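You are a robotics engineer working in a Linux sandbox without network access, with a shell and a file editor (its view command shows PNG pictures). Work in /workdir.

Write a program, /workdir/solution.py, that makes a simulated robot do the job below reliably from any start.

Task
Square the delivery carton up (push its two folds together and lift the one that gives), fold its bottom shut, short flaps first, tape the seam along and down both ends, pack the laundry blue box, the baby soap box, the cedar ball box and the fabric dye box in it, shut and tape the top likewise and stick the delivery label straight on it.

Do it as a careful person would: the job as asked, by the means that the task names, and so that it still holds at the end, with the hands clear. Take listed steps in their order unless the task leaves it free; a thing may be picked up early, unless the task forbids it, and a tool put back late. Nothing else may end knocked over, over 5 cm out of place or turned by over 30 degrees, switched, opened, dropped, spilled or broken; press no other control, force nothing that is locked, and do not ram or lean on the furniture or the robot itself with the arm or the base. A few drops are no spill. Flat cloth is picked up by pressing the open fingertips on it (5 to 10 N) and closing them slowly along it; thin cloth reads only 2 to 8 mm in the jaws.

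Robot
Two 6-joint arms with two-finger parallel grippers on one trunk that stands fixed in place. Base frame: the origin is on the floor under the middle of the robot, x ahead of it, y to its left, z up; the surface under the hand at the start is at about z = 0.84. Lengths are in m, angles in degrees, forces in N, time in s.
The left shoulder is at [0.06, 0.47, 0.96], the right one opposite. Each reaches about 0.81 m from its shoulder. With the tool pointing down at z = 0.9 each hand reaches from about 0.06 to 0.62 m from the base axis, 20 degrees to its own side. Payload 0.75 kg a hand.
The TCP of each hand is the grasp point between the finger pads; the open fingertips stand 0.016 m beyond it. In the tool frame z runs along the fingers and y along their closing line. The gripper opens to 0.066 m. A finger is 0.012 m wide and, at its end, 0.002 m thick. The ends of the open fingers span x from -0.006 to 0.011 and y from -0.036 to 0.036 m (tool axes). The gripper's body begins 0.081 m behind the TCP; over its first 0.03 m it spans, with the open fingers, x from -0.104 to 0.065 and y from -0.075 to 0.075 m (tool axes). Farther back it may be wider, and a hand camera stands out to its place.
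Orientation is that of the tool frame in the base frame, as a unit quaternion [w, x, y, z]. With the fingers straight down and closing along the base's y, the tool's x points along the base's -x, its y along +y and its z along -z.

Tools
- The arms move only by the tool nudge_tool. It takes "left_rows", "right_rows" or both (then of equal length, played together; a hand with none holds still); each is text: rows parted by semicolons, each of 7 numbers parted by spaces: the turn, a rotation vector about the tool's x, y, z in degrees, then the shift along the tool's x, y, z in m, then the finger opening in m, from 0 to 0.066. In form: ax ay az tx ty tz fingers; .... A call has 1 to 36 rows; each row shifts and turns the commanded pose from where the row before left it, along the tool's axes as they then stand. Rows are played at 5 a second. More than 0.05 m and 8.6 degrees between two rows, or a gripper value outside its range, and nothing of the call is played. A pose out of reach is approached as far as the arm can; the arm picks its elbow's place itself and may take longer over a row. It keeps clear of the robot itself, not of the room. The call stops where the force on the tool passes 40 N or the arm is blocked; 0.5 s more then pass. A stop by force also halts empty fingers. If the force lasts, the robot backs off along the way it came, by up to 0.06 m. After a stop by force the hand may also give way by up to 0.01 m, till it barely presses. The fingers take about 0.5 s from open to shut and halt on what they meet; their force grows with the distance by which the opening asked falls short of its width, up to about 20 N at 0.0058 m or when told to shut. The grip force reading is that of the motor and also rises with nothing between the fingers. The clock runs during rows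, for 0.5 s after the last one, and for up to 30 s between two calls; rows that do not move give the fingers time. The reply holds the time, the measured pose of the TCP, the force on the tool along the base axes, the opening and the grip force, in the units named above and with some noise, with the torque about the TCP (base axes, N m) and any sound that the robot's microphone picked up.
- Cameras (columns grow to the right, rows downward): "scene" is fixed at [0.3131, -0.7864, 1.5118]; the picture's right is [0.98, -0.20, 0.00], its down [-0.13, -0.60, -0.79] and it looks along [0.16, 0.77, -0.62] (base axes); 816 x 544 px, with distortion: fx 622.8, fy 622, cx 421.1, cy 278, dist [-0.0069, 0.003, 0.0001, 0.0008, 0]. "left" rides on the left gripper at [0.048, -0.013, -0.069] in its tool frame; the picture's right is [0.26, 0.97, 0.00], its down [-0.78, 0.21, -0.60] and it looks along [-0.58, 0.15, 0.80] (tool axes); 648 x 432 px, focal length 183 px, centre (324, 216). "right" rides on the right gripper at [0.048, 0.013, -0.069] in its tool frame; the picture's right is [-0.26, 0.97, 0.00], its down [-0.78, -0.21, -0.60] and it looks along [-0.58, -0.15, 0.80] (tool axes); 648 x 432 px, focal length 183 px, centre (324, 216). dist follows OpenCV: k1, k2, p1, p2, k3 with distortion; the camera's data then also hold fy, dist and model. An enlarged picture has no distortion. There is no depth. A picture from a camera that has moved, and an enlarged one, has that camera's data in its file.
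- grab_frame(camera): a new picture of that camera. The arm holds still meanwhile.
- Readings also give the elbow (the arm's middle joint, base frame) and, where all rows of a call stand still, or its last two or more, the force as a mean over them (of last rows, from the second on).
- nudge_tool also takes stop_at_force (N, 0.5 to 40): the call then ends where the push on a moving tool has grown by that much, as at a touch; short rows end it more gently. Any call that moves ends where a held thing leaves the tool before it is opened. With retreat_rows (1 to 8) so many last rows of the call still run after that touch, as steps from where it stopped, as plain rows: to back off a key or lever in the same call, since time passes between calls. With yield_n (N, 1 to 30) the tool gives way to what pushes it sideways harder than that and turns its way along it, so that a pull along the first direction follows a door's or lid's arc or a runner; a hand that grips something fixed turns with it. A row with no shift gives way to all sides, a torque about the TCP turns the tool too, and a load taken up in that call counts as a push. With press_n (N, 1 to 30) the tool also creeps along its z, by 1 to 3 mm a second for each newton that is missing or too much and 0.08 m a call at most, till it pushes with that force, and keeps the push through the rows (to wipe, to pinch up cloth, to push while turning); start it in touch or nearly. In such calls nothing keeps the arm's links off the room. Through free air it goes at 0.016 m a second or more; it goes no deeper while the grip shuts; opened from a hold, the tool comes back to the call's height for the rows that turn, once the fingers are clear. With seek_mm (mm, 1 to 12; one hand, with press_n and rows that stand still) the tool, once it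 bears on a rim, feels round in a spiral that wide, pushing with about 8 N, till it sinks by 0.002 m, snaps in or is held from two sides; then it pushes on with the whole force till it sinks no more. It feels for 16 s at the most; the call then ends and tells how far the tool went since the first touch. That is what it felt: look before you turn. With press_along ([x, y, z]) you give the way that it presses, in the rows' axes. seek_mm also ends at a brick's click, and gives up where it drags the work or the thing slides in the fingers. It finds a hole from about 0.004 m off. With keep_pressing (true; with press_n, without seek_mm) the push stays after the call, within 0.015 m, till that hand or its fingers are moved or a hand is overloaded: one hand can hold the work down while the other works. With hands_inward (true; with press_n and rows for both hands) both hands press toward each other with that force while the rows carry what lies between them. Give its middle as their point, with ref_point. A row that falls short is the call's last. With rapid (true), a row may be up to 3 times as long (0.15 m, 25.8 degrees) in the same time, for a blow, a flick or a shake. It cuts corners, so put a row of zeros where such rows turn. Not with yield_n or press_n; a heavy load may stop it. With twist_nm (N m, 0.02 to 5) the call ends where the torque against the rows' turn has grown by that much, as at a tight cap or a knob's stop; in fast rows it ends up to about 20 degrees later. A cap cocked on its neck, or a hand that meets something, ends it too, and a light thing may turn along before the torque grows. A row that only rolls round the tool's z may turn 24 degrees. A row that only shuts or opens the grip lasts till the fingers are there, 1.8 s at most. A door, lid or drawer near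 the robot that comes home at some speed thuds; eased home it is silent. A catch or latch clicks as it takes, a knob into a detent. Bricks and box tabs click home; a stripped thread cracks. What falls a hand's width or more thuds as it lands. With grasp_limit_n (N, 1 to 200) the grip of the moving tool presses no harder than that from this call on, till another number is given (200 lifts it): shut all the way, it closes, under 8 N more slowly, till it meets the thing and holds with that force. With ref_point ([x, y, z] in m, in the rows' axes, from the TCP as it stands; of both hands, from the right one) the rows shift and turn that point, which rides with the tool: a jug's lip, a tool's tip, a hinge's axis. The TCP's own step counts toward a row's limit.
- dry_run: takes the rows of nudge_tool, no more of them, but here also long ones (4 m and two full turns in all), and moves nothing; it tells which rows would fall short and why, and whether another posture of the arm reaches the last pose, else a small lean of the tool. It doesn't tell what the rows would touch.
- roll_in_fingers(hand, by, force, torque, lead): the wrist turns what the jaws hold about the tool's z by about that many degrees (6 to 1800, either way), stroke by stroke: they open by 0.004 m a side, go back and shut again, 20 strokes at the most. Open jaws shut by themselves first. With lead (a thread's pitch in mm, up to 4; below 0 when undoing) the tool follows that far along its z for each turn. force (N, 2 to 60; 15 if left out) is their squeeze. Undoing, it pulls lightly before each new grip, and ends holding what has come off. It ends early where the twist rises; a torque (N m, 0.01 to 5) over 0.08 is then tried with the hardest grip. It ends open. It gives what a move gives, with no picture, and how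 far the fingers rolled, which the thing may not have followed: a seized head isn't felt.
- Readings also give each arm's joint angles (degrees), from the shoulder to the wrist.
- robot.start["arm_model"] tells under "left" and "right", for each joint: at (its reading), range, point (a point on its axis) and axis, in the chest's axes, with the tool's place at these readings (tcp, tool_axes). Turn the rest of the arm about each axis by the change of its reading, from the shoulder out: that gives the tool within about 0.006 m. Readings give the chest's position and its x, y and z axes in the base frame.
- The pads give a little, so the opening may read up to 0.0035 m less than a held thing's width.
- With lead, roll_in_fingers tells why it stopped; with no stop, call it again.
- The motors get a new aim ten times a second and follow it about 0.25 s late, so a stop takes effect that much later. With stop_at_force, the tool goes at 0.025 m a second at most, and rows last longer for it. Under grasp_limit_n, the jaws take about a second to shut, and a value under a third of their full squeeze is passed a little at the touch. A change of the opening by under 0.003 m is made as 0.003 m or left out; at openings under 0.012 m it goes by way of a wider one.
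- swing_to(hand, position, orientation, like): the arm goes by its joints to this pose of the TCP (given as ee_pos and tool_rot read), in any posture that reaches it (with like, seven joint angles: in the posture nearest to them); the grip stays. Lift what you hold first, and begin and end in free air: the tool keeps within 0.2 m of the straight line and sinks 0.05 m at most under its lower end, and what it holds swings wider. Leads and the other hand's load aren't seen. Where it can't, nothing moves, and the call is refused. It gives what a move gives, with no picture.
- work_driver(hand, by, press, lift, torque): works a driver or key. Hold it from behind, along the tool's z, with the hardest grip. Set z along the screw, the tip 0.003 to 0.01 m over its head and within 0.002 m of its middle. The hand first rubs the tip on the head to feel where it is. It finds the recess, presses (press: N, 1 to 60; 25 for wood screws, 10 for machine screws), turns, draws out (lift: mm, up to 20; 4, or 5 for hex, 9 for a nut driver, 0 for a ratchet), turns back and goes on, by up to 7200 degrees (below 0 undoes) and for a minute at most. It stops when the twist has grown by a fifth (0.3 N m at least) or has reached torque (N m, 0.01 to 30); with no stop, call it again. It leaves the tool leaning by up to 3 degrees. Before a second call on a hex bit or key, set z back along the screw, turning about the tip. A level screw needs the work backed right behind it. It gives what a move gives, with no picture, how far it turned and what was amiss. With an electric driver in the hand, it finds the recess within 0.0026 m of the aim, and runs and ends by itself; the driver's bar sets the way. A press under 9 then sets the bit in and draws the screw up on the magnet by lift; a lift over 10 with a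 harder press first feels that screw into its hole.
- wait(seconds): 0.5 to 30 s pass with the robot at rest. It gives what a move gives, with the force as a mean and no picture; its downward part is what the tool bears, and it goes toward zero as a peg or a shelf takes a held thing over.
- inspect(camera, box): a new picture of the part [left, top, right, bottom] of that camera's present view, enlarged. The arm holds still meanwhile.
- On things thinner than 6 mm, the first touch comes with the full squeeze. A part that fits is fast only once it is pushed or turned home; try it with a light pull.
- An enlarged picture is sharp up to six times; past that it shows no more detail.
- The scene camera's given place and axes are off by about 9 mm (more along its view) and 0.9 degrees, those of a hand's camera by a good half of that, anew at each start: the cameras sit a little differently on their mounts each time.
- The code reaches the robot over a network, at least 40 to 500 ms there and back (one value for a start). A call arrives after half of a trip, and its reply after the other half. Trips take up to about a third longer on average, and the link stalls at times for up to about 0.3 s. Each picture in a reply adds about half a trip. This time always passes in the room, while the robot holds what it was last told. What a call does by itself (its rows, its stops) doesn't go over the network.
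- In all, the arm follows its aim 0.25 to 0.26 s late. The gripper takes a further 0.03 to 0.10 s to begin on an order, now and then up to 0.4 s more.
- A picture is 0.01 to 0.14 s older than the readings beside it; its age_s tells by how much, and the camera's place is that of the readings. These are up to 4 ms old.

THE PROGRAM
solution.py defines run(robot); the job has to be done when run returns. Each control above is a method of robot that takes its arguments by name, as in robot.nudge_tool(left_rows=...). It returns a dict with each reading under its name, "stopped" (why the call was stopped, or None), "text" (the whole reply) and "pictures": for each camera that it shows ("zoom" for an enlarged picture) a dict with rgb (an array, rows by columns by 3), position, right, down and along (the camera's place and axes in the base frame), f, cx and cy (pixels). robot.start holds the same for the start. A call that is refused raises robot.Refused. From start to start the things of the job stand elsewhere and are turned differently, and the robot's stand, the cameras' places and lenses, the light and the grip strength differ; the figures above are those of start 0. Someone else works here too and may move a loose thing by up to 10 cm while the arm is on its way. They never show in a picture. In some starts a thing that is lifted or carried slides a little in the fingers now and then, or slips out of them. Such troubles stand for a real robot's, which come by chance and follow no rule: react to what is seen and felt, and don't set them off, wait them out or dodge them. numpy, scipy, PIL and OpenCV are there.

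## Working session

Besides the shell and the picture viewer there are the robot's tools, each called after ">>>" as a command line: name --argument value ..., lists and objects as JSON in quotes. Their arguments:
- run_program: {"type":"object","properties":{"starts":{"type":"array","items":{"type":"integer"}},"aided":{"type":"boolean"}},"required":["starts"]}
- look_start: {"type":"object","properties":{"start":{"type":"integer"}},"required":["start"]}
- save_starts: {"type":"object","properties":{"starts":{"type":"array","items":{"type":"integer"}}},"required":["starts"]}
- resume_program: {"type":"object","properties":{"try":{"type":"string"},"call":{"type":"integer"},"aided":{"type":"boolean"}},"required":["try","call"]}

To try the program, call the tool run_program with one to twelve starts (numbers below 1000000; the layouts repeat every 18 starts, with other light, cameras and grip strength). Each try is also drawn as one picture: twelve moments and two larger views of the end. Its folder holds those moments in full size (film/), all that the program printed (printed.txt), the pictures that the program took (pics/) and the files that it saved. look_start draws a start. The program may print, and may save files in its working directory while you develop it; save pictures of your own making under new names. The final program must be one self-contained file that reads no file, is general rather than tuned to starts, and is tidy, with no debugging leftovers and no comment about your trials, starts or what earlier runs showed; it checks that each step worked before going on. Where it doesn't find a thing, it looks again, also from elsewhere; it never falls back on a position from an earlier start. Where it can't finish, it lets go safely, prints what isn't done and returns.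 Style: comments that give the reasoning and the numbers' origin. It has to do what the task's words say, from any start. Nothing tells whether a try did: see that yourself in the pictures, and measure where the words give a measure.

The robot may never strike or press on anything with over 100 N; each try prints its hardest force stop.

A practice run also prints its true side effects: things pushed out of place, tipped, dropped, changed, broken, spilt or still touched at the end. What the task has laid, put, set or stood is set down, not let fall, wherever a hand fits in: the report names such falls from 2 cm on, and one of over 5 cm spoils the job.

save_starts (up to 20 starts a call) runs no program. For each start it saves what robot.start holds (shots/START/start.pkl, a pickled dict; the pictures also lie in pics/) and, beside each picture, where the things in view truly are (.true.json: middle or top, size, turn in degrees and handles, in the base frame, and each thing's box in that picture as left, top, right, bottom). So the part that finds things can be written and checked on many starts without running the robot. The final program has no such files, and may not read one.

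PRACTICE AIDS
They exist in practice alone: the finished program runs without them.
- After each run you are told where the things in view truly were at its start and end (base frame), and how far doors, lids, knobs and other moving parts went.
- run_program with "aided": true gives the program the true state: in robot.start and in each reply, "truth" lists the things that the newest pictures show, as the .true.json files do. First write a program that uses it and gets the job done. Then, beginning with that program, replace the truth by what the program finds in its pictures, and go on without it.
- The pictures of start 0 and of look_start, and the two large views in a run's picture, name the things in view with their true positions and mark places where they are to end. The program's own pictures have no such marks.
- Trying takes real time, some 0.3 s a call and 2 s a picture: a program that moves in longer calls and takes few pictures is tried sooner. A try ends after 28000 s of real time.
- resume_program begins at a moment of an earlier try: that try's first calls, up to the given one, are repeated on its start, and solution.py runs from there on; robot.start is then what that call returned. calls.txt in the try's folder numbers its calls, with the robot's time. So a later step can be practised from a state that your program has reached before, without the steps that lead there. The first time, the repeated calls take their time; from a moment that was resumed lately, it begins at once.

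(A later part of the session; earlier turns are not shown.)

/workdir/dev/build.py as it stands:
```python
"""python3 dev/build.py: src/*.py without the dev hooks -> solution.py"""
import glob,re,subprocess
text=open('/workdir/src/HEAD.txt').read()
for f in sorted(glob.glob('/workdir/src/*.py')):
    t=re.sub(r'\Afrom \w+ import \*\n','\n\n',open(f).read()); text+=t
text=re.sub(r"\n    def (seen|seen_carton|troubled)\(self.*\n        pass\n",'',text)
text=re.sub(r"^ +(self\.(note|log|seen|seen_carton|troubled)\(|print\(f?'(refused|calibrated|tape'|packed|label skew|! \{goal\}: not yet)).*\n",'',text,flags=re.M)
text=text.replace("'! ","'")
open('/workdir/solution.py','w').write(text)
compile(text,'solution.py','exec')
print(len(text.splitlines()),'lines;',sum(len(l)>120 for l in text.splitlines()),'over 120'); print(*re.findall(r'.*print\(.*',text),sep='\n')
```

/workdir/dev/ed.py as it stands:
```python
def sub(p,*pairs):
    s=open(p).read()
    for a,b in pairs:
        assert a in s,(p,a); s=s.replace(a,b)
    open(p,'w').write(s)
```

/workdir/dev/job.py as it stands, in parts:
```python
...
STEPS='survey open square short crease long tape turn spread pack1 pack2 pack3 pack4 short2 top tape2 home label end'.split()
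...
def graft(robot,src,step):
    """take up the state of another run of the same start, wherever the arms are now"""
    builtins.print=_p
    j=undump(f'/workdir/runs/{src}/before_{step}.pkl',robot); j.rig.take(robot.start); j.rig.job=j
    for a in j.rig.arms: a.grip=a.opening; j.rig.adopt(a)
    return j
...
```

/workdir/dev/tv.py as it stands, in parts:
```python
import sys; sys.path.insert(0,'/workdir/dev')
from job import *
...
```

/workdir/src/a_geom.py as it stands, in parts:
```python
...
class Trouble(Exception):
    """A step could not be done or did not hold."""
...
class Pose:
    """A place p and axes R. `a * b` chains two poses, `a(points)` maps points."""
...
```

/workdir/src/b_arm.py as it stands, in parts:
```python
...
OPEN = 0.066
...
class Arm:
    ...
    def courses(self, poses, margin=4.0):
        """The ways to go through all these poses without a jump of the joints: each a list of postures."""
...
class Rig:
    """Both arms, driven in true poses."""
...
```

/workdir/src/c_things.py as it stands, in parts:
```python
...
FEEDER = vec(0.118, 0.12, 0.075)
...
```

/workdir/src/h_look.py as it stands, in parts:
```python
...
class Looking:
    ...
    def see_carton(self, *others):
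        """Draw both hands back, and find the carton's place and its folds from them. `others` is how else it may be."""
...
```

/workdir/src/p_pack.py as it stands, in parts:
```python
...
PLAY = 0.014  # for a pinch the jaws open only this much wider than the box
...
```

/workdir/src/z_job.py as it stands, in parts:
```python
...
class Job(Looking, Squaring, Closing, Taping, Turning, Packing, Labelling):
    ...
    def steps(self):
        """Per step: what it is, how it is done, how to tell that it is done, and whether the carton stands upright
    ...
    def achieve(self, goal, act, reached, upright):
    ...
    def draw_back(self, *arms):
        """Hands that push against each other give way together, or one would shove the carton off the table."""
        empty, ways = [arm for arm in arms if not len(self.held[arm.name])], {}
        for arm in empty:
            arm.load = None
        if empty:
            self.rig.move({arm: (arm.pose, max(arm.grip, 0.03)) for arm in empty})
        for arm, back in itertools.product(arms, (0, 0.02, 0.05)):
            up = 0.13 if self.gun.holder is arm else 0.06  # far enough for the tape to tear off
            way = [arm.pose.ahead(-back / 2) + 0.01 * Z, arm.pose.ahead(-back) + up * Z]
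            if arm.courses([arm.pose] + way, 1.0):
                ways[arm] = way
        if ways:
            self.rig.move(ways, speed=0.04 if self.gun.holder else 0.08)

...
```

View /tmp/m.png

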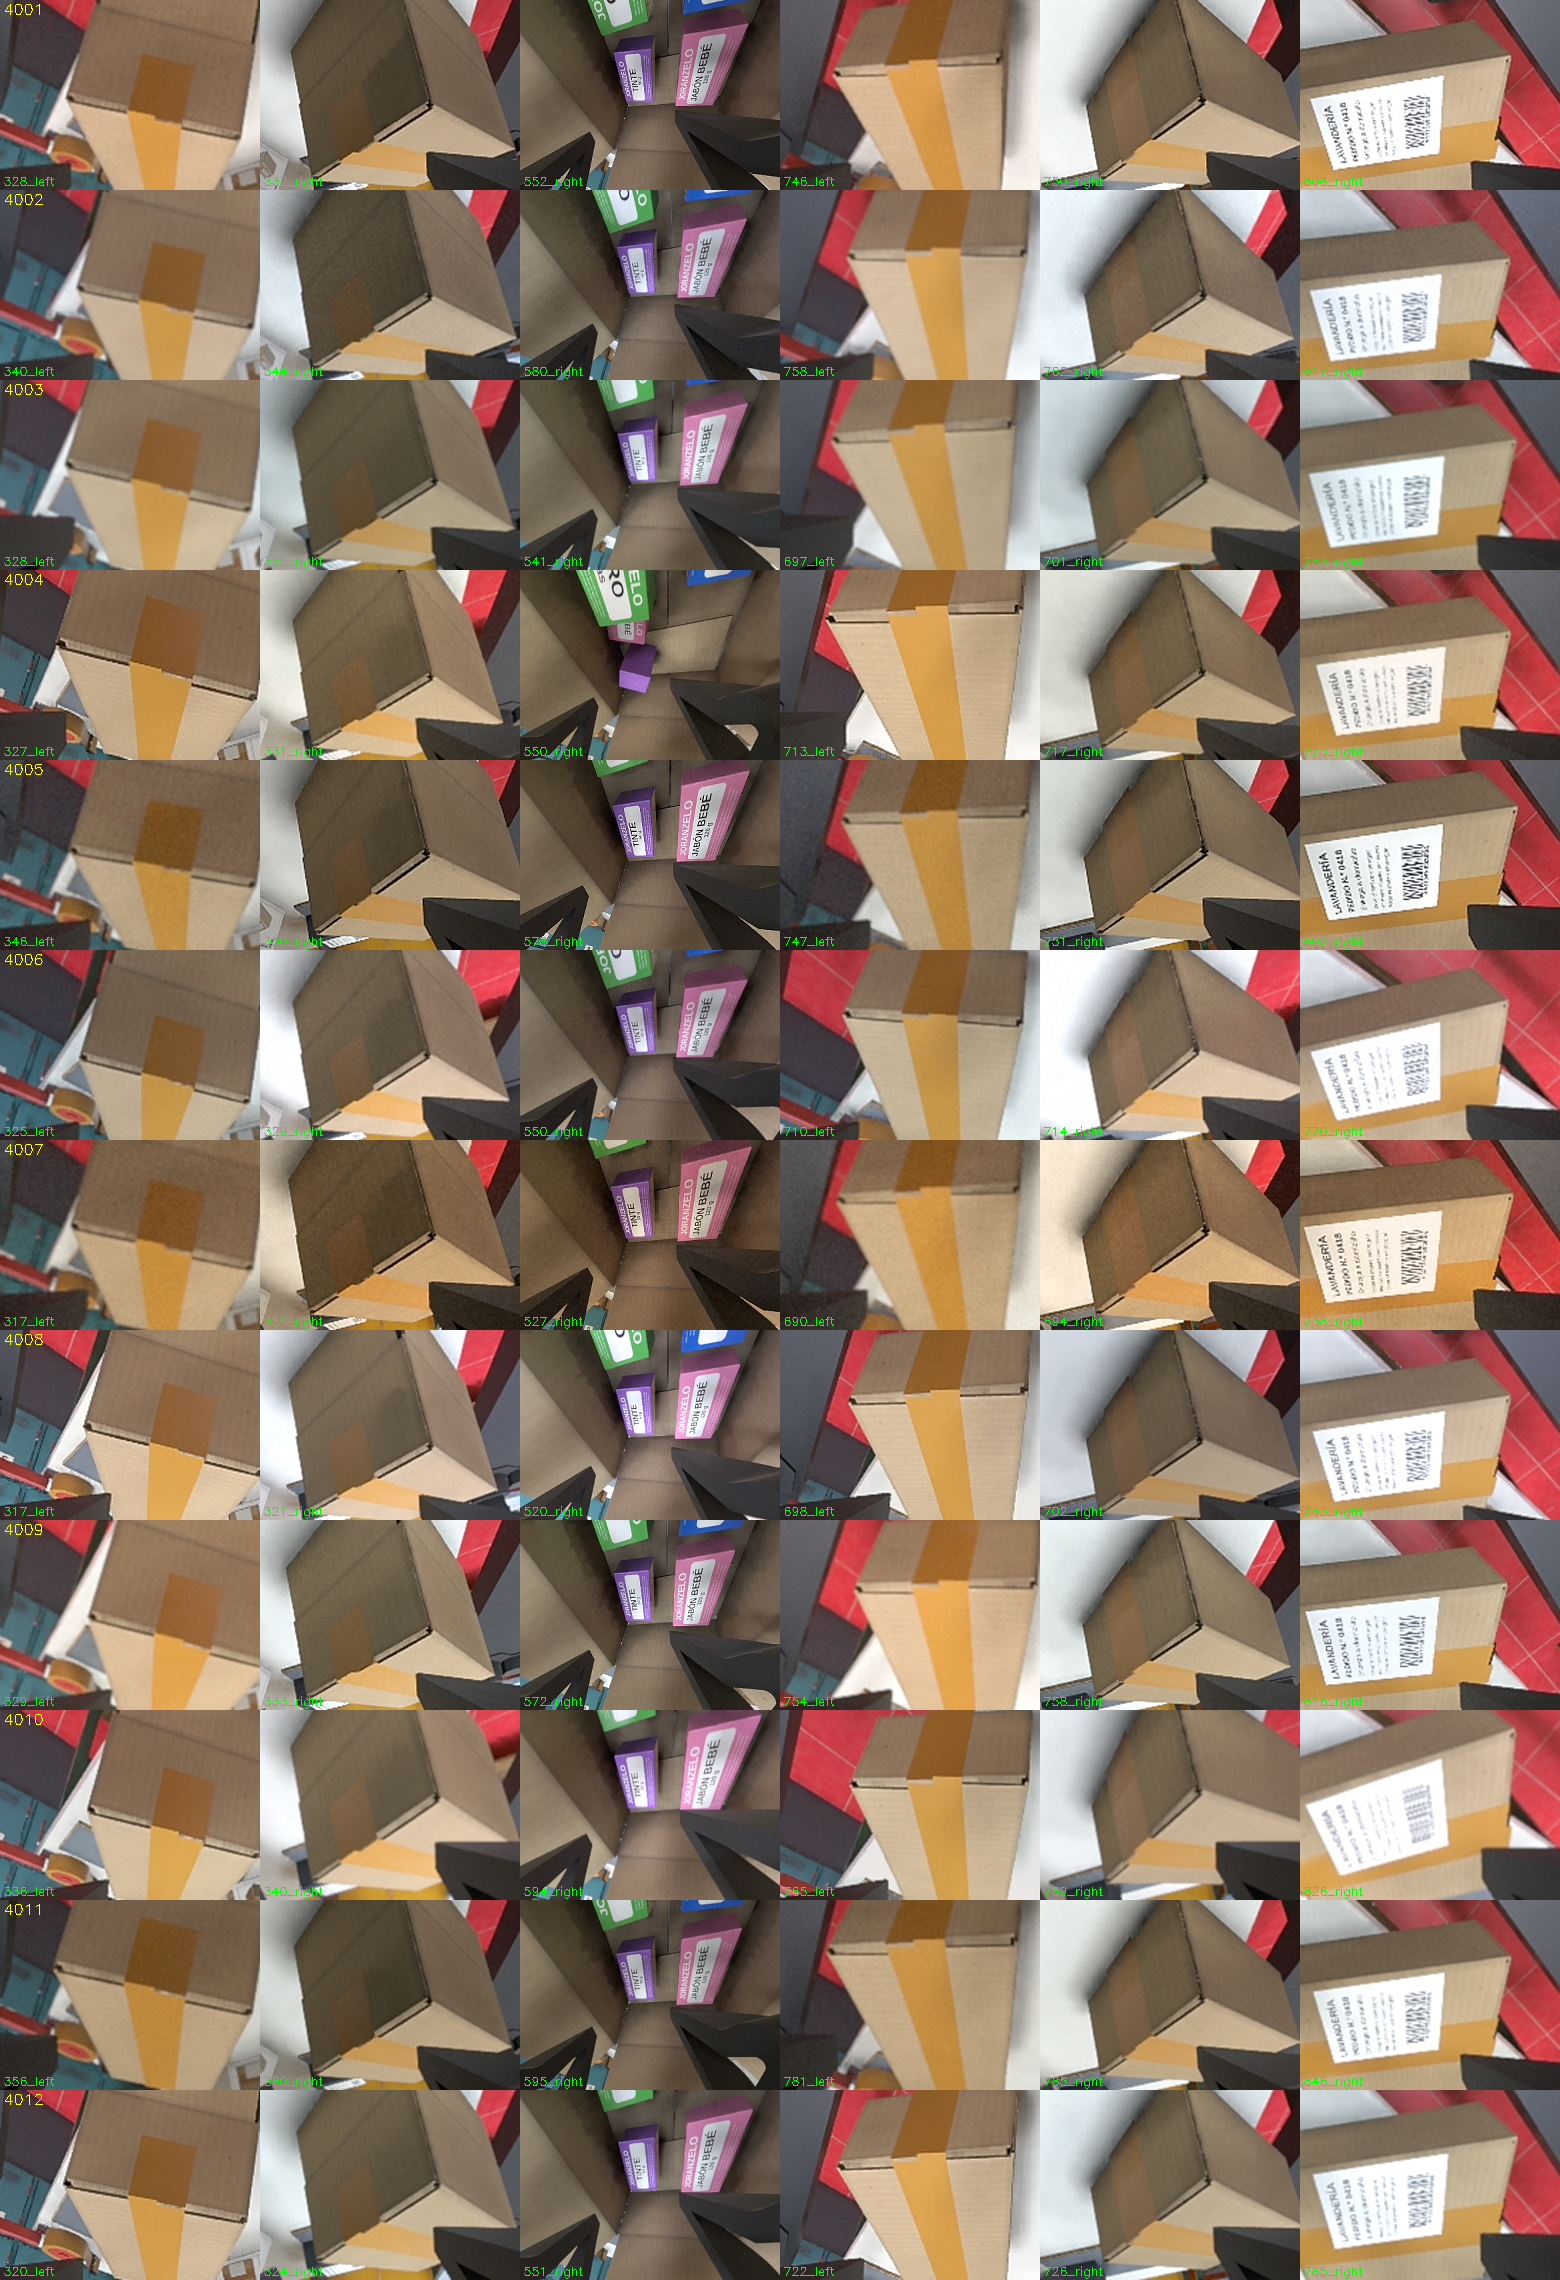

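```bash
cd /workdir; cmp solution.py dev/state/cand_148.py && echo same; grep -n "rig.move" src/*.py | grep -n "OPEN,\|opening,\|0\.05,\|\[0\.0" | cut -c1-200; cat src/q_label.py src/o_turn.py
```

```text
same
4:src/h_look.py:316:        rig.move({arm: [opening, low + 0.11 * Z]}, speed=0.08)
28:src/m_close.py:60:        rig.move({right: [OPEN, tip(down.ahead(TIP).p + 0.08 * Z, aim(carton.seam - 90, 72))]}, speed=0.08)
37:src/m_close.py:159:            rig.move({right: [0.03, self.wedge(0.09)]}, speed=0.08)
43:src/n_tape.py:74:        rig.move({right: [0.05, end + 0.07 * Z]})
54:src/n_tape.py:359:        rig.move({left: [beside + 0.015 * Z, beside + carton.pose.R @ vec(0.05, -0.01, 0.04)]})
69:src/p_pack.py:160:        rig.move({left: [pose + shift, opening, pose.ahead(-0.03) + shift]}, speed=0.04)
77:src/p_pack.py:258:        rig.move({left: [OPEN, left.goal - box.pose.R[:, 0] * 0.05, left.goal - box.pose.R[:, 0] * 0.13 + 0.03 * Z]})
92:src/q_label.py:72:        rig.move({left: [0.008, holding(0.07, 0.011), holding(0.13, 0.04)]}, speed=0.03)
from p_pack import *
# ---------------------------------------------------------------- the label

PINCH = 0.012  # how far onto the label the fingertips go
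LABEL_Y = 0.036  # its place on the lid, from the seam
LEVEL_JAWS = vec(-65, 25, 95, 90, 45, -20)  # the left arm's posture, in which it need not flip its wrist on the way


class Labelling:
    def put_label(self):
        if not len(self.held['left']):
            self.take_label()
        self.stick_label()

    def is_labelled(self):
        if self.label.pose or len(self.held['left']):
            return False
        self.label.pose = self.carton.pose * Pose((0, LABEL_Y, LID + 0.001))
        self.see(self.label, self.right, 0.27, 60)
        skew = wrap(heading(self.label.pose.R[:, 0]) - self.carton.seam, 180)
        print('label skew', skew)
        if abs(skew) > 8:
            raise Trouble(f'the label sticks {abs(skew):.0f} degrees askew')
        return True

    def take_label(self):
        """Pinch the end that stands out over the feeder. The hand dips so that its rail clears the board."""
        self.see(self.label, self.left)
        rig, left, label = self.rig, self.left, self.label.pose
        at = tip(label((PINCH - LABEL[0] / 2, 0, 0)), label.R @ aim(0, 18, 90))
        self.travel(left, at + label.R @ vec(-0.035, 0, 0.012), 0.022, LEVEL_JAWS)
        rig.move({left: at + label.R @ vec(-0.022, 0, 0)})
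        rig.settle(left)
        rig.move({left: [at, 0.0]}, speed=0.04, hold=2)
        rig.move({left: [at + label.R @ vec(*step) for step in ((-0.01, 0, 0.02), (-0.07, 0, 0.06), (-0.13, 0, 0.1))]},
                 speed=0.05)
        place = label([(x, y, 0) for x in (-0.02, 0, 0.02, 0.04) for y in (-0.03, 0, 0.03)])
        if self.shot('scene').shows(place, ['white']).sum() > 6:
            raise Trouble('the label has stayed on its feeder')
        self.label.pose = None
        self.held['left'] = aim(0, 18, 90).T @ vec(0.085, 0, -0.05) + vec((-0.04, 0, TIP), (0.04, 0, TIP))

    def stick_label(self):
        """The label goes lengthwise on the near long flap, as the instruction sheet shows it.

        Its free end hangs 50 mm down, 85 mm ahead of the fingers. That end is set down first and the hand sinks
        backward. The right fingers keep it in place while the left ones slide off the glue, and press it down all
        over; wiping would drag the carton along."""
        carton, rig, left, right = self.carton, self.rig, self.left, self.right

        def holding(x, height):
            return tip(carton.pose((x, LABEL_Y, LID + height)), aim(carton.seam - 180, 22, 90))

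        def dab(x, height, force=0):
            pose = tip(carton.pose((x, LABEL_Y, LID + 0.003 + height)), aim(carton.seam, 55))
            return right.pressing(pose, -force * Z)

        def press(*places):
            strokes = (0.012, 0), (0, 7), (0, 7), (0.012, 0)
            rig.move({right: [dab(x, *stroke) for x in places for stroke in strokes]}, speed=0.04)

        self.travel(left, holding(0.028, 0.085), like=LEVEL_JAWS)
        self.travel(right, dab(-0.095, 0.07), 0.054, vec(20, 20, 80, 30, 95, -115))
        self.carton_stays()
        rig.move({left: holding(0.028, 0.062)})
        rig.settle(left)
        rig.move({left: [holding(0.028, 0.048), holding(0.038, 0.028), holding(0.043, 0.011)]}, speed=0.03)
        rig.move({right: dab(-0.047, 0.04)})
        rig.settle(right)
        press(-0.047, -0.028, -0.009)
        rig.move({right: dab(-0.009, 0, 6)}, speed=0.04)
        rig.move({left: [0.008, holding(0.07, 0.011), holding(0.13, 0.04)]}, speed=0.03)
        self.held['left'] = ()
        rig.move({right: dab(-0.009, 0.012)}, speed=0.04)
        press(0.009, 0.028, 0.047)
        rig.move({right: 0.016})
        press(0.047, 0.028, 0.009, -0.009, -0.028, -0.047)
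        rig.move({right: dab(-0.047, 0.06)})
from n_tape import *
# ---------------------------------------------------------------- turning the carton over


class Turning:
    def shift_carton(self, place):
        """Slide the standing carton to a place between the shut fingertips of both hands, set on its end walls.

        Only for a carton that its folded flaps keep square: an open tube would fall flat."""
        carton, rig = self.carton, self.rig
        goal = Pose(vec(*place.p[:2], carton.pose.p[2]), place.R)
        way = [carton.pose.toward(goal, share) for share in np.linspace(0, 1, 5)]
        blocks = self.blocks(without=carton)

        def hand(arm, R, at, out=0.0):
            pose = tip(vec(arm.side * END, 0, 0.005), R)
            return at * (pose + X * arm.side * (END + out - (pose(finger_points(0))[:, 0] * arm.side).min()))

        def free(arm, R):
            poses = [hand(arm, R, way[0], 0.03)] + [hand(arm, R, at) for at in way]
            return max(map(arm.stretch, poses)) < REACH and next((
                course[0] for course in arm.courses(poses) if gap_to(arm, course[0], carton.blocks()) > 0.02
                and min(gap_to(arm, q, blocks) for q in course) > 0.015 and min(abs(q[4]) for q in course) > 15), None)

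        slants = {}
        rig.move({arm: 0.0 for arm in rig.arms})
        for arm in (self.right, self.left):
            for swerve, dip in itertools.product((0, -15, 15, -30, 30, -42, -55, -65), (20, 10, 32)):
                R = aim(90 + 90 * arm.side + swerve, dip)
                like = free(arm, R)
                if isinstance(like, np.ndarray):
                    break
            else:
                raise Trouble(f'the {arm.name} hand cannot reach the end of the carton')
            slants[arm] = R
            self.travel(arm, hand(arm, R, way[0], 0.03), like=like)
        rig.move({arm: hand(arm, slants[arm], way[0], 0.008) for arm in rig.arms}, speed=0.06)
        rig.settle(*rig.arms)
        stations = [(way[0], 0), (way[0], 3)] + [(at, 6) for at in way] + [(way[-1], 3), (way[-1], 0)]
        rig.move({arm: [arm.pressing(hand(arm, slants[arm], at), at.R @ vec(-arm.side * force, 0, force / 8))
                        for at, force in stations] for arm in rig.arms}, speed=0.03, spin=12)
        rig.move({arm: hand(arm, slants[arm], way[-1], 0.03) for arm in rig.arms}, speed=0.06)
        carton.pose = way[-1]

    def is_turned(self):
        """The carton has the same outline either way up. So what counts is that the taped seam is no longer on top."""
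        if self.carton.flaps[BOTTOM].min() < 45:
            return False
        unturned = Carton(self.carton.pose + Z * (HINGE[0] + FLAP - LID), 90, [[0] * 4, [90] * 4])
        contrast = tape_contrast(self.shots('left', 'right', 'scene'), unturned, 0)
        if (contrast > 0.12).sum() > 0.7 * len(contrast):
            self.carton = unturned
        return self.carton is not unturned

    def turn_over(self, place):
        """Hold the taped carton between both hands by its end walls, roll it over, and set it down at `place`.

        The hands are 150 mm across and have to clear the table both before and after, which is 180 mm apart in the
        carton's axes. So the jaws are upright, and the axis lies midway between the two."""
        carton, rig = self.carton, self.rig
        pivot = vec(0, 0, (LID - HINGE[0] - FLAP) / 2)

        def hand(arm, axis, roll, out=0.0):
            seam = heading(axis.R[:, 0])
            toward = seam + 180 if arm is self.left else min(seam, max(carton.seam, WRIST_LIMIT))
            return tip(axis((arm.side * (END + out), 0, 0)), aim(toward, 0, 90 - roll * arm.side))

        def squeezing(axis, roll, force=9.0):
            return {arm: arm.pressing(hand(arm, axis, roll), -axis.R[:, 0] * arm.side * force) for arm in rig.arms}

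        def bear(stations, speed):
            ways = [squeezing(*station) for station in stations]
            rig.move({arm: [way[arm] for way in ways] for arm in rig.arms}, speed=speed, spin=25)

        start = Pose(carton.pose(pivot), rot_z(carton.seam))
        end = Pose(vec(*place.p[:2], TABLE + LID - pivot[2]), place.R)
        for arm, like in ((self.right, vec(0, 45, 85, 70, 110, -45)), (self.left, vec(-65, 35, 110, -10, -55, 95))):
            self.travel(arm, hand(arm, start, 0, 0.03) + 0.025 * Z, 0.032, like)
        self.carton_stays()
        rig.move({arm: hand(arm, start, 0, 0.012) for arm in rig.arms}, speed=0.06)
        rig.settle(*rig.arms)
        rig.move({arm: hand(arm, start, 0) for arm in rig.arms}, speed=0.03)
        bear([(start, 0, force) for force in (3, 6, 9)], 0.03)
        bear([(start + height * Z, 0) for height in (0.015, 0.03, 0.045)], 0.05)
        self.carton = Carton(Pose(vec(*place.p[:2], TABLE + LID), place.R), 90, [[90] * 4, [0] * 4])
        bear([(start + 0.045 * Z, roll) for roll in range(5, 181, 5)], 0.08)
        # With the jaws upright again, the carton can turn between them as on hinges.
        bear([(start.toward(end, share) + 0.045 * Z, 180) for share in np.linspace(0, 1, 7)[1:]], 0.06)
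        bear([(end + height * Z, 180) for height in (0.03, 0.015, 0.006, 0)], 0.03)
        bear([(end, 180, force) for force in (6, 3, 0)], 0.03)
        rig.move({arm: hand(arm, end, 180, 0.012) + 0.003 * Z for arm in rig.arms}, speed=0.06)
        for arm in rig.arms:
            self.draw_back(arm)
```

```bash
cd /workdir; ls runs/148_start4004/pics | grep png | awk -F_ '$1>=425 && $1<=465' | tr '\n' ' '; ls runs/148_start4004
```

```text
427_left.png 429_left.png 439_left.png 440_right.png 442_right.png 443_left.png 444_scene.png 456_left.png 457_right.png calls.txt
film
film.png
pics
printed.txt
solution.py
```

```bash
cd /workdir/dev; python3 - <<'E'
from ed import sub
sub('/workdir/src/z_job.py',
("""        if empty:
            self.rig.move({arm: (arm.pose, max(arm.grip, 0.03)) for arm in empty})
""","""        if empty:  # jaws that were told to shut may have halted on a box
            self.rig.move({arm: (arm.pose, max(arm.grip or min(arm.opening + PLAY, OPEN), 0.03)) for arm in empty})
"""),
("""            if arm.courses([arm.pose] + way, 1.0):
""","""            if any(np.abs(course[0] - arm.q).max() < 90 for course in arm.courses([arm.pose] + way, 1.0)):
"""))
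E
cat > /workdir/solution.py <<'E'
import sys; sys.path.insert(0,'/workdir/dev')
from job import *
def run(robot):
    j=graft(robot,'134_start3004','pack2'); j.verbose=True; j.troubles=0; j.patience=4
    j.feeder.pose=j.label.pose*Pose((.026,0,-FEEDER[2]/2))
    j.see_carton()
    mv=j.rig.move; st={'n':0}
    def move(ways,**k):
        w=ways.get(j.left)
        if isinstance(w,list) and len(w)==3 and isinstance(w[0],float) and w[0]==OPEN and st['n']<2:
            st['n']+=1; raise Trouble('forced: cannot reach')
        return mv(ways,**k)
    Rig.move_=Rig.move
    import h; j.log=lambda *a:None
    globals()['dump']=lambda *a:None; import job; job.dump=lambda *a:None
    j.rig.move=move
    try:
      for k in (2,3,4): j.achieve(*j.steps()[STEPS.index('pack%d'%k)-1])
    except SystemError: pass
    print('done',robot._n)
E
sed -n 250,290p /workdir/src/h_look.py
```

```text
        for view in views:
            seen = view.sees(points.reshape(-1, 3), in_the_way).reshape(points.shape[:-1]).all(1)
            bright = np.log(view.sample(view.pixels(points)).mean(-1) + 20)
            contrast = contrast + (seen * np.clip(bright[:, 0] - bright[:, 1], -0.6, 0.6)).sum(1)
        return angles[gaussian_filter1d(contrast, 1.5).argmax()] if contrast.max() > 4 else carton.flaps[TOP, wall]

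    def see_carton(self, *others):
        """Draw both hands back, and find the carton's place and its folds from them. `others` is how else it may be."""
        newest = []
        for swerve in (0, 25, -25):
            middle, older = self.carton.blocks().mean((0, 1)), newest
            newest = [self.watch(arm, middle, 0.36, swerve, 45) for arm in self.rig.arms if not arm.load]
            newest.append(self.shot('scene'))
            views = older[:-1] + newest  # no older ones, which might show it before someone moved it
            carton, agreement = self.find_carton(views, [self.carton, *others], 0.72)
            if agreement > 0.6:
                self.carton = carton
                for wall in (RIGHT, LEFT):
                    if carton.flaps[TOP, wall] > 72 and carton.flaps[TOP, [FAR, NEAR]].max() < 25:
                        carton.flaps[TOP, wall] = self.short_flap_angle(views, wall)
                return
        raise Trouble('the carton was not found as it should be')

    def carton_stays(self):
        """From where the hands are now, just before they touch the carton: is it still where it was seen?"""
        carton, agreement = self.find_carton(self.shots('left', 'right', 'scene'), [self.carton], 0.55)
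        # From so near, with the hands in the way, a corner may seem up to 10 mm off.
        if agreement > 0.55 and np.abs(carton.blocks()[::3] - self.carton.blocks()[::3]).max() > 0.015:
            self.carton = carton
            raise Trouble('the carton has been moved')

    def track_carton(self):
        """While the left hand holds the carton's lid down: follow how it has slid or tipped. Returns the views."""
        views = self.shots('left', 'scene')
        carton, agreement = self.fit_carton(views, self.carton, HELD_DOWN)
        self.seen_carton(views, carton, agreement)
        if agreement < 0.4:
            raise Trouble('the carton is no longer under the left hand')
        if agreement > 0.6:
            self.carton.pose = carton.pose
        self.steer = np.zeros(3)  # what the roller has been steered by so far is now in the carton's pose
```

>>> resume_program --try "133_start3004" --call 404 --aided true

```text
start 3004: the program ran to its end; ended at 892 s after 191 calls; force stops 0; side effects: none; picture: runs/149_start3004/film.png
truly, at the start (base frame, m): delivery carton middle [0.445, -0.115, 0.842], turned -90.0 degrees; laundry blue box middle [0.432, 0.196, 0.869], turned -92.0 degrees; delivery carton inside top [0.4, -0.115, 0.918], turned -90.0 degrees; baby soap box middle [0.427, 0.086, 0.868], turned -92.0 degrees; cedar ball box middle [0.347, 0.199, 0.87], turned -92.0 degrees; fabric dye box middle [0.342, 0.089, 0.867], turned -92.0 degrees; delivery label middle [0.554, 0.136, 0.926], turned -92.0 degrees; delivery carton left bottom flap middle [0.36, -0.08, 0.848], turned to 0.0 degrees (shut 90.0, open 0.0); delivery carton front bottom flap middle [0.356, -0.115, 0.842], turned to 0.0 degrees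 (shut 90.0, open 0.0); delivery carton left wall middle [0.445, -0.08, 0.848], turned to 2.0 degrees (shut 90.0, open 0.0); delivery carton back bottom flap middle [0.356, -0.265, 0.851], turned to 0.0 degrees (shut 90.0, open 0.0); delivery carton back wall middle [0.445, -0.265, 0.851], turned to 178.0 degrees (shut 90.0, open 0.0); delivery carton left top flap middle [0.53, -0.08, 0.848], turned to 0.0 degrees (shut 90.0, open 0.0); delivery carton front top flap middle [0.534, -0.115, 0.842], turned to 0.0 degrees (shut 90.0, open 0.0); goods board middle [0.474, 0.139, 0.845], turned -92.0 degrees; delivery carton back top flap middle [0.534, -0.265, 0.851], turned to 0.0 degrees (shut 90.0, open 0.0)
truly, at the end (base frame, m): delivery carton middle [0.283, -0.177, 0.892], turned 133.0 degrees; laundry blue box middle [0.331, -0.066, 0.865], turned -52.0 degrees; baby soap box middle [0.392, -0.132, 0.864], turned 134.0 degrees; fabric dye box middle [0.34, -0.181, 0.863], turned 131.0 degrees; delivery label middle [0.554, 0.136, 0.926], turned -92.0 degrees; delivery carton right top flap middle [0.261, -0.041, 0.977], turned to 1.1 degrees (shut 90.0, open 0.0); delivery carton front top flap middle [0.267, -0.192, 0.974], turned to -36.0 degrees (shut 90.0, open 0.0); delivery carton back top flap middle [0.408, -0.05, 0.973], turned to -39.4 degrees (shut 90.0, open 0.0); delivery carton left top flap middle [0.413, -0.203, 0.977], turned to 1.1 degrees (shut 90.0, open 0.0); delivery carton right wall middle [0.26, -0.04, 0.892], turned to 87.4 degrees (shut 90.0, open 0.0); delivery carton back wall middle [0.391, -0.067, 0.892], turned to 92.6 degrees (shut 90.0, open 0.0); delivery carton right bottom flap middle [0.287, -0.067, 0.846], turned to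 90.0 degrees (shut 90.0, open 0.0); delivery carton left wall middle [0.414, -0.203, 0.892], turned to 87.4 degrees (shut 90.0, open 0.0); delivery carton back bottom flap middle [0.363, -0.093, 0.842], turned to 90.1 degrees (shut 90.0, open 0.0); delivery carton left bottom flap middle [0.386, -0.177, 0.846], turned to 90.0 degrees (shut 90.0, open 0.0); goods board middle [0.474, 0.139, 0.845], turned -92.0 degrees
truly, parts that move: delivery carton left bottom flap turns from 90 (shut) to 0 (open) degrees: 0 at the start, 0 to 91.6 on the way, 90 at the end; delivery carton front bottom flap turns from 90 (shut) to 0 (open) degrees: 0 at the start, 0 to 90.3 on the way, 90.3 at the end; delivery carton left wall turns from 90 (shut) to 0 (open) degrees: 2 at the start, 2 to 87.4 on the way, 87.4 at the end; delivery carton back bottom flap turns from 90 (shut) to 0 (open) degrees: 0 at the start, 0 to 90.1 on the way, 90.1 at the end; delivery carton back wall turns from 90 (shut) to 0 (open) degrees: 178 at the start, 92.6 to 178 on the way, 92.6 at the end; delivery carton left top flap turns from 90 (shut) to 0 (open) degrees: 0 at the start, 0 to 1.1 on the way, 1.1 at the end; delivery carton front top flap turns from 90 (shut) to 0 (open) degrees: 0 at the start, -36 to 0 on the way, -36 at the end; delivery carton back top flap turns from 90 (shut) to 0 (open) degrees: 0 at the start, -39.4 to 0 on the way, -39.4 at the end
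```

```bash
cd /workdir; grep -v "see carton" runs/149_start3004/log.txt | cut -c1-130; cat src/l_square.py src/m_close.py
```

```text
[12] see baby 0.00 err [-63.3 11.2 -0. ] yaw -3.2
[15] see baby 0.94 err [1. -0.1 0. ] yaw -0.4
[15] see baby 0.67 err [-4.8 1.6 6.1] yaw -2.1
nudge [0 -33 0] 0.0 h-45 d33 to [490 43 868] -90
[26] see baby 0.89 err [-0.3 0.9 -0. ] yaw -0.1
[26] see baby 0.52 err [-3.7 4.4 6. ] yaw -6.7
nudge [-60 3 0] 0.06 h-78 d67 to [428 42 868] -93
[38] see baby 0.97 err [-0.8 0.1 -0. ] yaw 0.9
[38] see baby 0.56 err [-5.9 2.6 6.1] yaw -0.7
[41] see baby 1.00 err [-0.5 0.1 0.1] yaw 0.3
[46] see baby 1.00 err [-0.7 0.4 0.2] yaw 0.5
! pack the baby soap box: what the left hand held has slipped out
 at call 49 check_loads:258 < play:349 < move:301 < move:12 < pick_box:175 < pack:289 < <lambda>:40 < attempt:82
packed baby soap box 0.0
packed baby soap box 0.0
packed baby soap box 0.0
[61] see baby 0.92 err [-0.6 1. -0. ] yaw 1.0
[61] see baby 0.51 err [0.1 1.8 6. ] yaw 2.7
! pack the baby soap box: not yet
[70] see baby 1.00 err [-0.9 0.1 0.2] yaw 0.2
[74] see baby 1.00 err [-1.2 0.1 0.3] yaw 0.2
[82] see baby held 0.78 err [-0.4 0.9 -0.1] yaw 0.2 tilt 12
! pack the baby soap box: forced: cannot reach
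 at call 85 move:11 < hand_over:258 < pack:291 < <lambda>:40 < attempt:82
! pack the baby soap box: not yet
[98] see baby held 0.58 err [1.7 0.9 -0.1] yaw 0.1 tilt 18
packed baby soap box 0.7133152173913043
[112] see cedar 1.00 err [-0.9 -0.8 0.2] yaw -0.2
[114] see cedar 0.79 err [-1. -0.4 0.4] yaw -0.2
[124] see cedar held 0.71 err [-1.3 0.3 -0.4] yaw 0.3 tilt 10
! pack the cedar ball box: forced: cannot reach
 at call 128 move:11 < hand_over:258 < pack:291 < <lambda>:40 < attempt:82
! pack the cedar ball box: not yet
[140] see cedar held 0.72 err [-0.9 3. -0.3] yaw -0.1 tilt 17
packed cedar ball box 0.7908476658476659
[158] see fabric 1.00 err [-0.7 -1.3 -0.1] yaw -0.3
[160] see fabric 1.00 err [-0.5 -1.2 -0. ] yaw -0.1
[169] see fabric held 0.79 err [-1. 0.6 -0.3] yaw -0.2 tilt 10
[179] see fabric held 0.93 err [1.1 0.9 -0.8] yaw 0.2 tilt 19
packed fabric dye box 0.6723484848484849
done 192
from h_look import *
# ---------------------------------------------------------------- squaring the carton

OPENED = 48  # any flatter, and the right hand has no room over the table to take the tube's upper wall
OVERBEND = 132  # the corners keep six tenths of this; much less lets the tube fall flat again


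def sweep(start, end):
    return np.linspace(start, end, 2 + int(abs(end - start) / 6))


class Squaring:
    def open_tube(self):
        """The left fingertips push against the left fold's flap and hold the lower wall by the 4 mm that its own flap
        stands out. The right ones push the right fold toward them and lift it."""
        rig, left, right = self.rig, self.left, self.right
        place, reached = place_of(self.carton), max(self.carton.shear - 4, 0)
        across = -0.04  # lifted any farther from the left hand, the carton would tip and slip from under it

        def lip(x, z):
            """The left tool with its foremost corner x beyond the lower flap's edge."""
            return tip(place((x - HINGE[0] - FLAP + 0.006 * sind(slant), along, z)), place.R @ aim(slant, 42, 90))

        def fold(angle, radius=WIDE - 0.007, dip=None):
            """The right tool with its rear finger at the fold: alone, it fits between that and the tape gun's board."""
            R = place.R @ aim(90, dip or np.interp(angle, (0, 14, 45, 90), (79, 66, 62, 40)), 90)
            point = place((across, -LONG / 2 - radius * cosd(angle), 0.003 + radius * sind(angle)))
            return tip(point + R[:, 1] * OPEN / 2, R)

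        for slant, along in ((-25, 0), (-35, 0), (-45, 0.01), (-55, 0.025), (-62, 0.042), (-62, 0.06)):
            if left.stretch(lip(0.01, 0)) < REACH:
                break
        gap = distances(place([(across, -LONG / 2 - WIDE, 0.005)]), self.boards[0].blocks()).min()
        beside = fold(reached, WIDE + np.clip(gap - 0.007, 0.003, 0.007))
        self.travel(right, beside + 0.05 * Z, OPEN)
        self.travel(left, lip(-0.01, 0.05), 0)
        self.carton_stays()
        rig.move({left: lip(-0.01, 0.012), right: beside + 0.016 * Z}, speed=0.06)
        rig.settle(left, right)
        # The lip is only 3.5 mm high, so the left fingers feel for the table first.
        rig.move({left: left.pressing(lip(-0.01, 0), -3 * Z), right: beside}, speed=0.03)
        table = left.pose.ahead(TIP).p[2] - TABLE
        self.note(f'felt {table:.4f} {slant} gap {gap:.3f}')
        rig.move({left: lip(-0.01, table + 0.007)}, speed=0.03)
        rig.settle(left, within=0.002)
        rig.move({left: lip(0.007, table + 0.006)}, speed=0.03)
        rig.move({left: left.pressing(lip(0.007, table + CARD), -9 * Z)}, speed=0.03)
        for angle in np.unique(np.maximum(reached, (0, 8, 18, 40, OVERBEND))):
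            self.note(f'lift {reached} {left.pose.ahead(TIP).p[2] - TABLE - table:.4f}')
            if not CARD / 3 < left.pose.ahead(TIP).p[2] - TABLE - table < 2.3 * CARD:
                break  # the left fingers have dropped off the lip, or stand on the upper flap
            rig.move({right: [fold(angle) for angle in sweep(reached, angle)]}, speed=0.07 if angle else 0.03)
            reached = angle
        else:
            self.dwell()
        # Where the corners come to rest the finger rises off the fold, which it might otherwise drag shut again.
        back = ([fold(angle, WIDE + np.interp(angle, (80, 98), (0.02, -0.007)), 40) for angle in sweep(OVERBEND, 75)]
                if reached == OVERBEND else [fold(angle) for angle in sweep(reached, 2)])
        rig.move({right: back}, speed=0.07)
        rig.move({right: right.goal.ahead(-0.06), left: [lip(0.004, 0.012), lip(-0.04, 0.03)]}, speed=0.08)
        self.carton = lying(place, 85 if reached == OVERBEND else 3)

    def stand_tube(self, goal):
        """The right jaws reach into the tube and take its upper wall behind the flap's crease. They push it square,
        and stand it on its top flaps at `goal`, with the wall that they hold toward the robot."""
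        rig, right = self.rig, self.right
        place, shear = place_of(self.carton), self.carton.shear
        grip = tip(vec(0, WIDE / 2 + CARD / 2, 0.009 - HINGE[0]), EYE)

        def at(angle):
            carton = lying(place, angle)
            return carton.pose * (grip + vec(-cosd(angle), sind(angle) - 1, 0) * WIDE / 2)

        self.travel(right, at(shear).ahead(-0.11), 0.04, like=vec(85, 15, 125, -95, 87, -127))
        self.carton_stays()
        rig.move({right: at(shear).ahead(-0.05)})
        rig.settle(right)
        rig.move({right: [at(shear), 0.0]}, speed=0.08, hold=2)
        if not 0.001 < right.opening < 0.006:
            raise Trouble('the wall is not between the jaws')
        # Bent to their stop at 135 degrees, the corners come to rest square. The table's friction holds the lower wall.
        for shift, press in ((-0.035, 5), (0, 8), (0, 8)):
            if shear > 86:
                break
            place = place + shift * Y
            rig.move({right: at(shear) + 0.004 * Z}, speed=0.08)
            rig.move({right: [right.pressing(at(angle), -press * Z) for angle in sweep(shear, 135)]}, speed=0.07)
            self.dwell()
            rig.move({right: [right.pressing(at(angle), -press * Z) for angle in sweep(135, 92)]}, speed=0.07)
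            rig.move({right: at(90) + 0.012 * Z}, speed=0.06)
            views = self.shots('left', 'scene')
            carton, agreement = self.fit_carton(views, lying(place + 0.012 * Z, 85), vec(5, 15, 3, 1, 1, 2))
            self.seen_carton(views, carton, agreement)
            shear = carton.shear if agreement > 0.6 else 80
        right.load = (0.12, -grip.p, right.opening)
        end = Pose(goal.p, goal.R @ np.diag([-1.0, 1, -1])) * grip
        rig.move({right: at(90) + vec(-0.02, -0.02, 0.065)})
        last = right.posture(end + 0.035 * Z, right.q_goal)
        if last is None:
            raise Trouble('the carton cannot be turned upright')
        way = [right.forward(q) for q in np.linspace(right.q_goal, last, 14)]
        self.carton = Carton(goal, 90)
        rig.move({right: [pose + Z * max(0, TABLE + 0.03 - Carton(pose * grip.inv(), 90).blocks()[..., 2].min())
                          for pose in way]}, speed=0.15)
        rig.move({right: [end + 0.015 * Z, end - 0.001 * Z]}, speed=0.05)
        right.load = None
        rig.move({right: 0.03}, hold=2)
        rig.move({right: end.ahead(-0.1)})
from l_square import *
# ---------------------------------------------------------------- shutting an end


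CREASED = 84  # short flaps that rest any higher jam the long ones
WRIST_LIMIT = 117  # the level right hand turns no farther left than this, beside the carton


def crease_force(bend):
    """A long crease takes about 7.5 N at 58 mm, once it is bent by 20 degrees; a short one two thirds of that."""
    return 7.5 * min(max(bend / 20, 0), 1)


class Closing:
    """Folds the flaps of the end that faces up."""

    def fold_short_flaps(self):
        # Both flaps are pushed at once, so the forces cancel; two fingertips on each keep the open tube square.
        carton, rig = self.carton, self.rig
        taped = carton.flaps[BOTTOM, NEAR] > 45
        grip = {self.left: OPEN, self.right: 0.012 if taped else OPEN}

        def at(arm, angle):
            wall = LEFT if arm is self.left else RIGHT
            R = (aim(carton.seam - 180, np.interp(angle, (0, 90), (28, 37))) if arm is self.left
                 else aim(min(carton.seam, WRIST_LIMIT if taped else 180), np.interp(angle, (0, 90), (12, 42))))
            pose = carton.touch(wall, angle, 0, np.interp(angle, (30, 100), (0.058, 0.05)), R, grip[arm])
            return pose, -carton.flap(wall, angle).R[:, 2] * crease_force(angle) * 0.66

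        for arm in (self.right, self.left):
            self.travel(arm, at(arm, -25)[0] + 0.02 * Z, grip[arm])
        self.carton_stays()
        rig.move({arm: [arm.pressing(*at(arm, angle)) for angle in sweep(-25, 104)] for arm in rig.arms}, speed=0.08)
        self.dwell()
        rig.move({arm: [at(arm, angle)[0] for angle in sweep(100, 35)] for arm in rig.arms}, speed=0.1)
        rig.move({arm: arm.goal.ahead(-0.03) + 0.03 * Z for arm in rig.arms})
        carton.flaps[TOP, [LEFT, RIGHT]] = 66

    def dwell(self):
        """Card that is held bent for ten seconds keeps six tenths of the bend."""
        self.rig.take(self.robot.wait(seconds=10))

    def crease_short_flaps(self):
        for wall in (RIGHT, LEFT):
            bend = self.carton.flaps[TOP, wall]
            if bend <= CREASED:
                self.crease_short_flap(wall, 0.015 if bend < 72 else 0.011)

    def crease_short_flap(self, wall, opening):
        """Bend a short flap far into the empty carton, so that it stays shut by itself.

        The right fingers go down astride the wall and close: the forces stay within the hand."""
        carton, rig, right = self.carton, self.rig, self.right
        side = 1 if wall == LEFT else -1
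        down = tip(carton.pose((side * (END - 0.006), -0.012, HINGE[1] - 0.023)), aim(carton.seam - 90, 80))
        self.travel(right, tip(down.ahead(TIP).p + 0.08 * Z, aim(carton.seam - 90, 72)), OPEN)
        rig.settle(right)
        rig.move({right: [down, opening]}, speed=0.06, hold=1)
        self.dwell()
        rig.move({right: [OPEN, tip(down.ahead(TIP).p + 0.08 * Z, aim(carton.seam - 90, 72))]}, speed=0.08)
        carton.flaps[TOP, wall] = 89

    def long_flap(self, arm, angle, along, begin=None):
        """Where a hand is when it has pushed its long flap to that angle; with `begin`, leaning into the push."""
        carton = self.carton
        if arm is self.left:
            # The fingers are turned toward the flap by more than they taper, so that their tip is what touches.
            wall, R = FAR, aim(carton.seam - 204, np.interp(angle, (20, 90), (18, 31)))
            pose = carton.touch(FAR, angle, -along, np.interp(angle, (50, 90), (0.06, 0.064)), R, 0)
        else:
            wall, R = NEAR, aim(carton.seam - 90, np.interp(angle, (-50, 0, 90), (22, 40, 55)))
            # Both fingers stay on the flap, one on each side of the left hand's push, or the carton would turn.
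            pose = carton.touch(NEAR, angle, min(along, 0.064), np.interp(angle, (30, 90), (0.06, 0.05)), R, OPEN)
        if begin is None:
            return pose
        return arm.pressing(pose, -carton.flap(wall, angle).R[:, 2] * crease_force(angle - begin))

    def long_flap_place(self, begin):
        """How far left of the middle the long flaps are pushed: as little as the left arm's reach allows."""
        return next((along for along in (0.03, 0.045, 0.06, 0.072) if self.left.stretch(
            self.long_flap(self.left, min(begin - 15, 0), along)) < REACH), 0.085)

    def fold_long_flaps(self):
        carton, rig, left, right = self.carton, self.rig, self.left, self.right
        if carton.flaps[TOP, [LEFT, RIGHT]].min() <= CREASED:
            return self.crease_short_flaps()
        along = self.long_flap_place(0)

        def push(start, end):
            rig.move({arm: [self.long_flap(arm, angle, along, 0) for angle in sweep(start, end)] for arm in rig.arms},
                     speed=0.06)

        for arm, grip in ((right, OPEN), (left, 0)):
            self.travel(arm, self.long_flap(arm, -18, along) + 0.02 * Z, grip)
        self.carton_stays()
        rig.move({arm: self.long_flap(arm, -18, along) for arm in rig.arms})
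        rig.settle(*rig.arms)
        push(-18, 36)
        # A long flap that meets a short one's edge stops at about 7 degrees, and the hand would push the carton away.
        jammed, carton.flaps[TOP, [FAR, NEAR]] = carton.copy(), 36
        seen, agreement = self.find_carton(self.shots('left', 'right', 'scene'), [carton, jammed], 0.55)
        if agreement > 0.55 and seen.flaps[TOP, [FAR, NEAR]].min() < 14:
            self.carton.flaps[TOP] = 15, 78, 15, 78
            raise Trouble('a short flap jams the long ones')
        push(42, 92)
        self.release_long_flaps({left: along, right: along})

    def release_long_flaps(self, along):
        carton, rig = self.carton, self.rig
        self.dwell()
        rig.move({arm: [self.long_flap(arm, angle, along[arm]) for angle in sweep(85, 30)] for arm in rig.arms},
                 speed=0.1)
        rig.move({arm: arm.goal.ahead(-0.04) + 0.02 * Z for arm in rig.arms})
        carton.flaps[TOP] = 54, 90, 54, 90

    def wedge(self, height):
        return tip(self.carton.pose((0, 0.028, HINGE[1] + height)), aim(self.carton.seam - 90, 82))

    def hold_short_flaps(self):
        """The right jaws spread between the edges of the short flaps and take them down.

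        The edges catch on the tapering fingers and press the jaws together like a toggle. The jaws yield step by step,
        so that it does not snap through. Their opening tells how far up the fingers the edges sit."""
        carton, rig, right = self.carton, self.rig, self.right
        self.travel(right, self.wedge(FLAP * cosd(carton.flaps[TOP, [LEFT, RIGHT]].min()) + 0.03), 0.03)
        self.carton_stays()
        rig.settle(right)
        rig.move({right: [self.wedge(0.017), OPEN]}, speed=0.06, hold=1)
        depth, grip = 0.014, OPEN
        for _ in range(10):
            rig.move({right: (self.wedge(-depth), grip)}, speed=0.04)
            caught = np.interp((LONG + CARD - right.opening) / 2 - FLAP, FINGER[:, 3], TIP - FINGER[:, 0])
            lack = (right.pose.p - self.wedge(-caught).p)[2]
            self.note(f'wedge {depth:.4f} {caught:.4f} {lack:.4f}')
            if lack < 0.001:
                break
            depth, grip = depth + min(lack, 0.004), min(grip, right.opening + 0.004)
        if lack > 0.006:
            raise Trouble('the short flaps do not go down')
        carton.flaps[TOP, [LEFT, RIGHT]] = 90

    def fold_long_flaps_over_goods(self):
        """Over the goods the short flaps cannot be bent far enough to stay shut, and standing up they would jam the
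        long ones. So the right hand holds them, and the carton, while the left one folds the far flap over them.
        Then the left hand holds that down while the right one folds the near flap."""
        carton, rig, left, right = self.carton, self.rig, self.left, self.right
        far, near = carton.flaps[TOP, [FAR, NEAR]]
        along = self.long_flap_place(far)
        if near < 10:
            self.hold_short_flaps()
        self.travel(left, self.long_flap(left, far - 16, along) + 0.01 * Z, 0)
        rig.settle(left)
        rig.move({left: [self.long_flap(left, angle, along, far) for angle in sweep(far - 16, 90)]}, speed=0.06)
        rig.move({left: left.pressing(self.long_flap(left, 90, along), -21 * Z)}, speed=0.04)
        if left.pose.p[2] > self.long_flap(left, 90, along).p[2] + 0.015:
            raise Trouble('the far flap does not go down')
        carton.flaps[TOP, FAR] = 54  # as it will spring back
        if near < 10:
            rig.move({right: [0.03, self.wedge(0.09)]}, speed=0.08)
        way = [self.long_flap(right, angle, along - 0.03, near) for angle in sweep(near - 16, 92)]
        self.travel(right, way[0], OPEN, right.start_for(way))
        rig.settle(right)
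        rig.move({right: way}, speed=0.06)
        self.release_long_flaps({left: along, right: along - 0.03})
```

```bash
cd /workdir; python3 dev/build.py; python3 dev/lint.py | head -1; cp solution.py dev/state/cand_150.py
```

```text
2673 lines; 0 over 120
            print('Even after three strips, the tape does not show everywhere.')
            print(f'{goal}: {trouble}')
                print(f'get clear: {trouble}')
            print(f'Not everything is back in its place, because {trouble}.')
        print(f'Stopped, because {trouble}. Not done: {", ".join(step[0] for step in steps)}.')
        print(f'The arms are not folded up, because {trouble}.')
```

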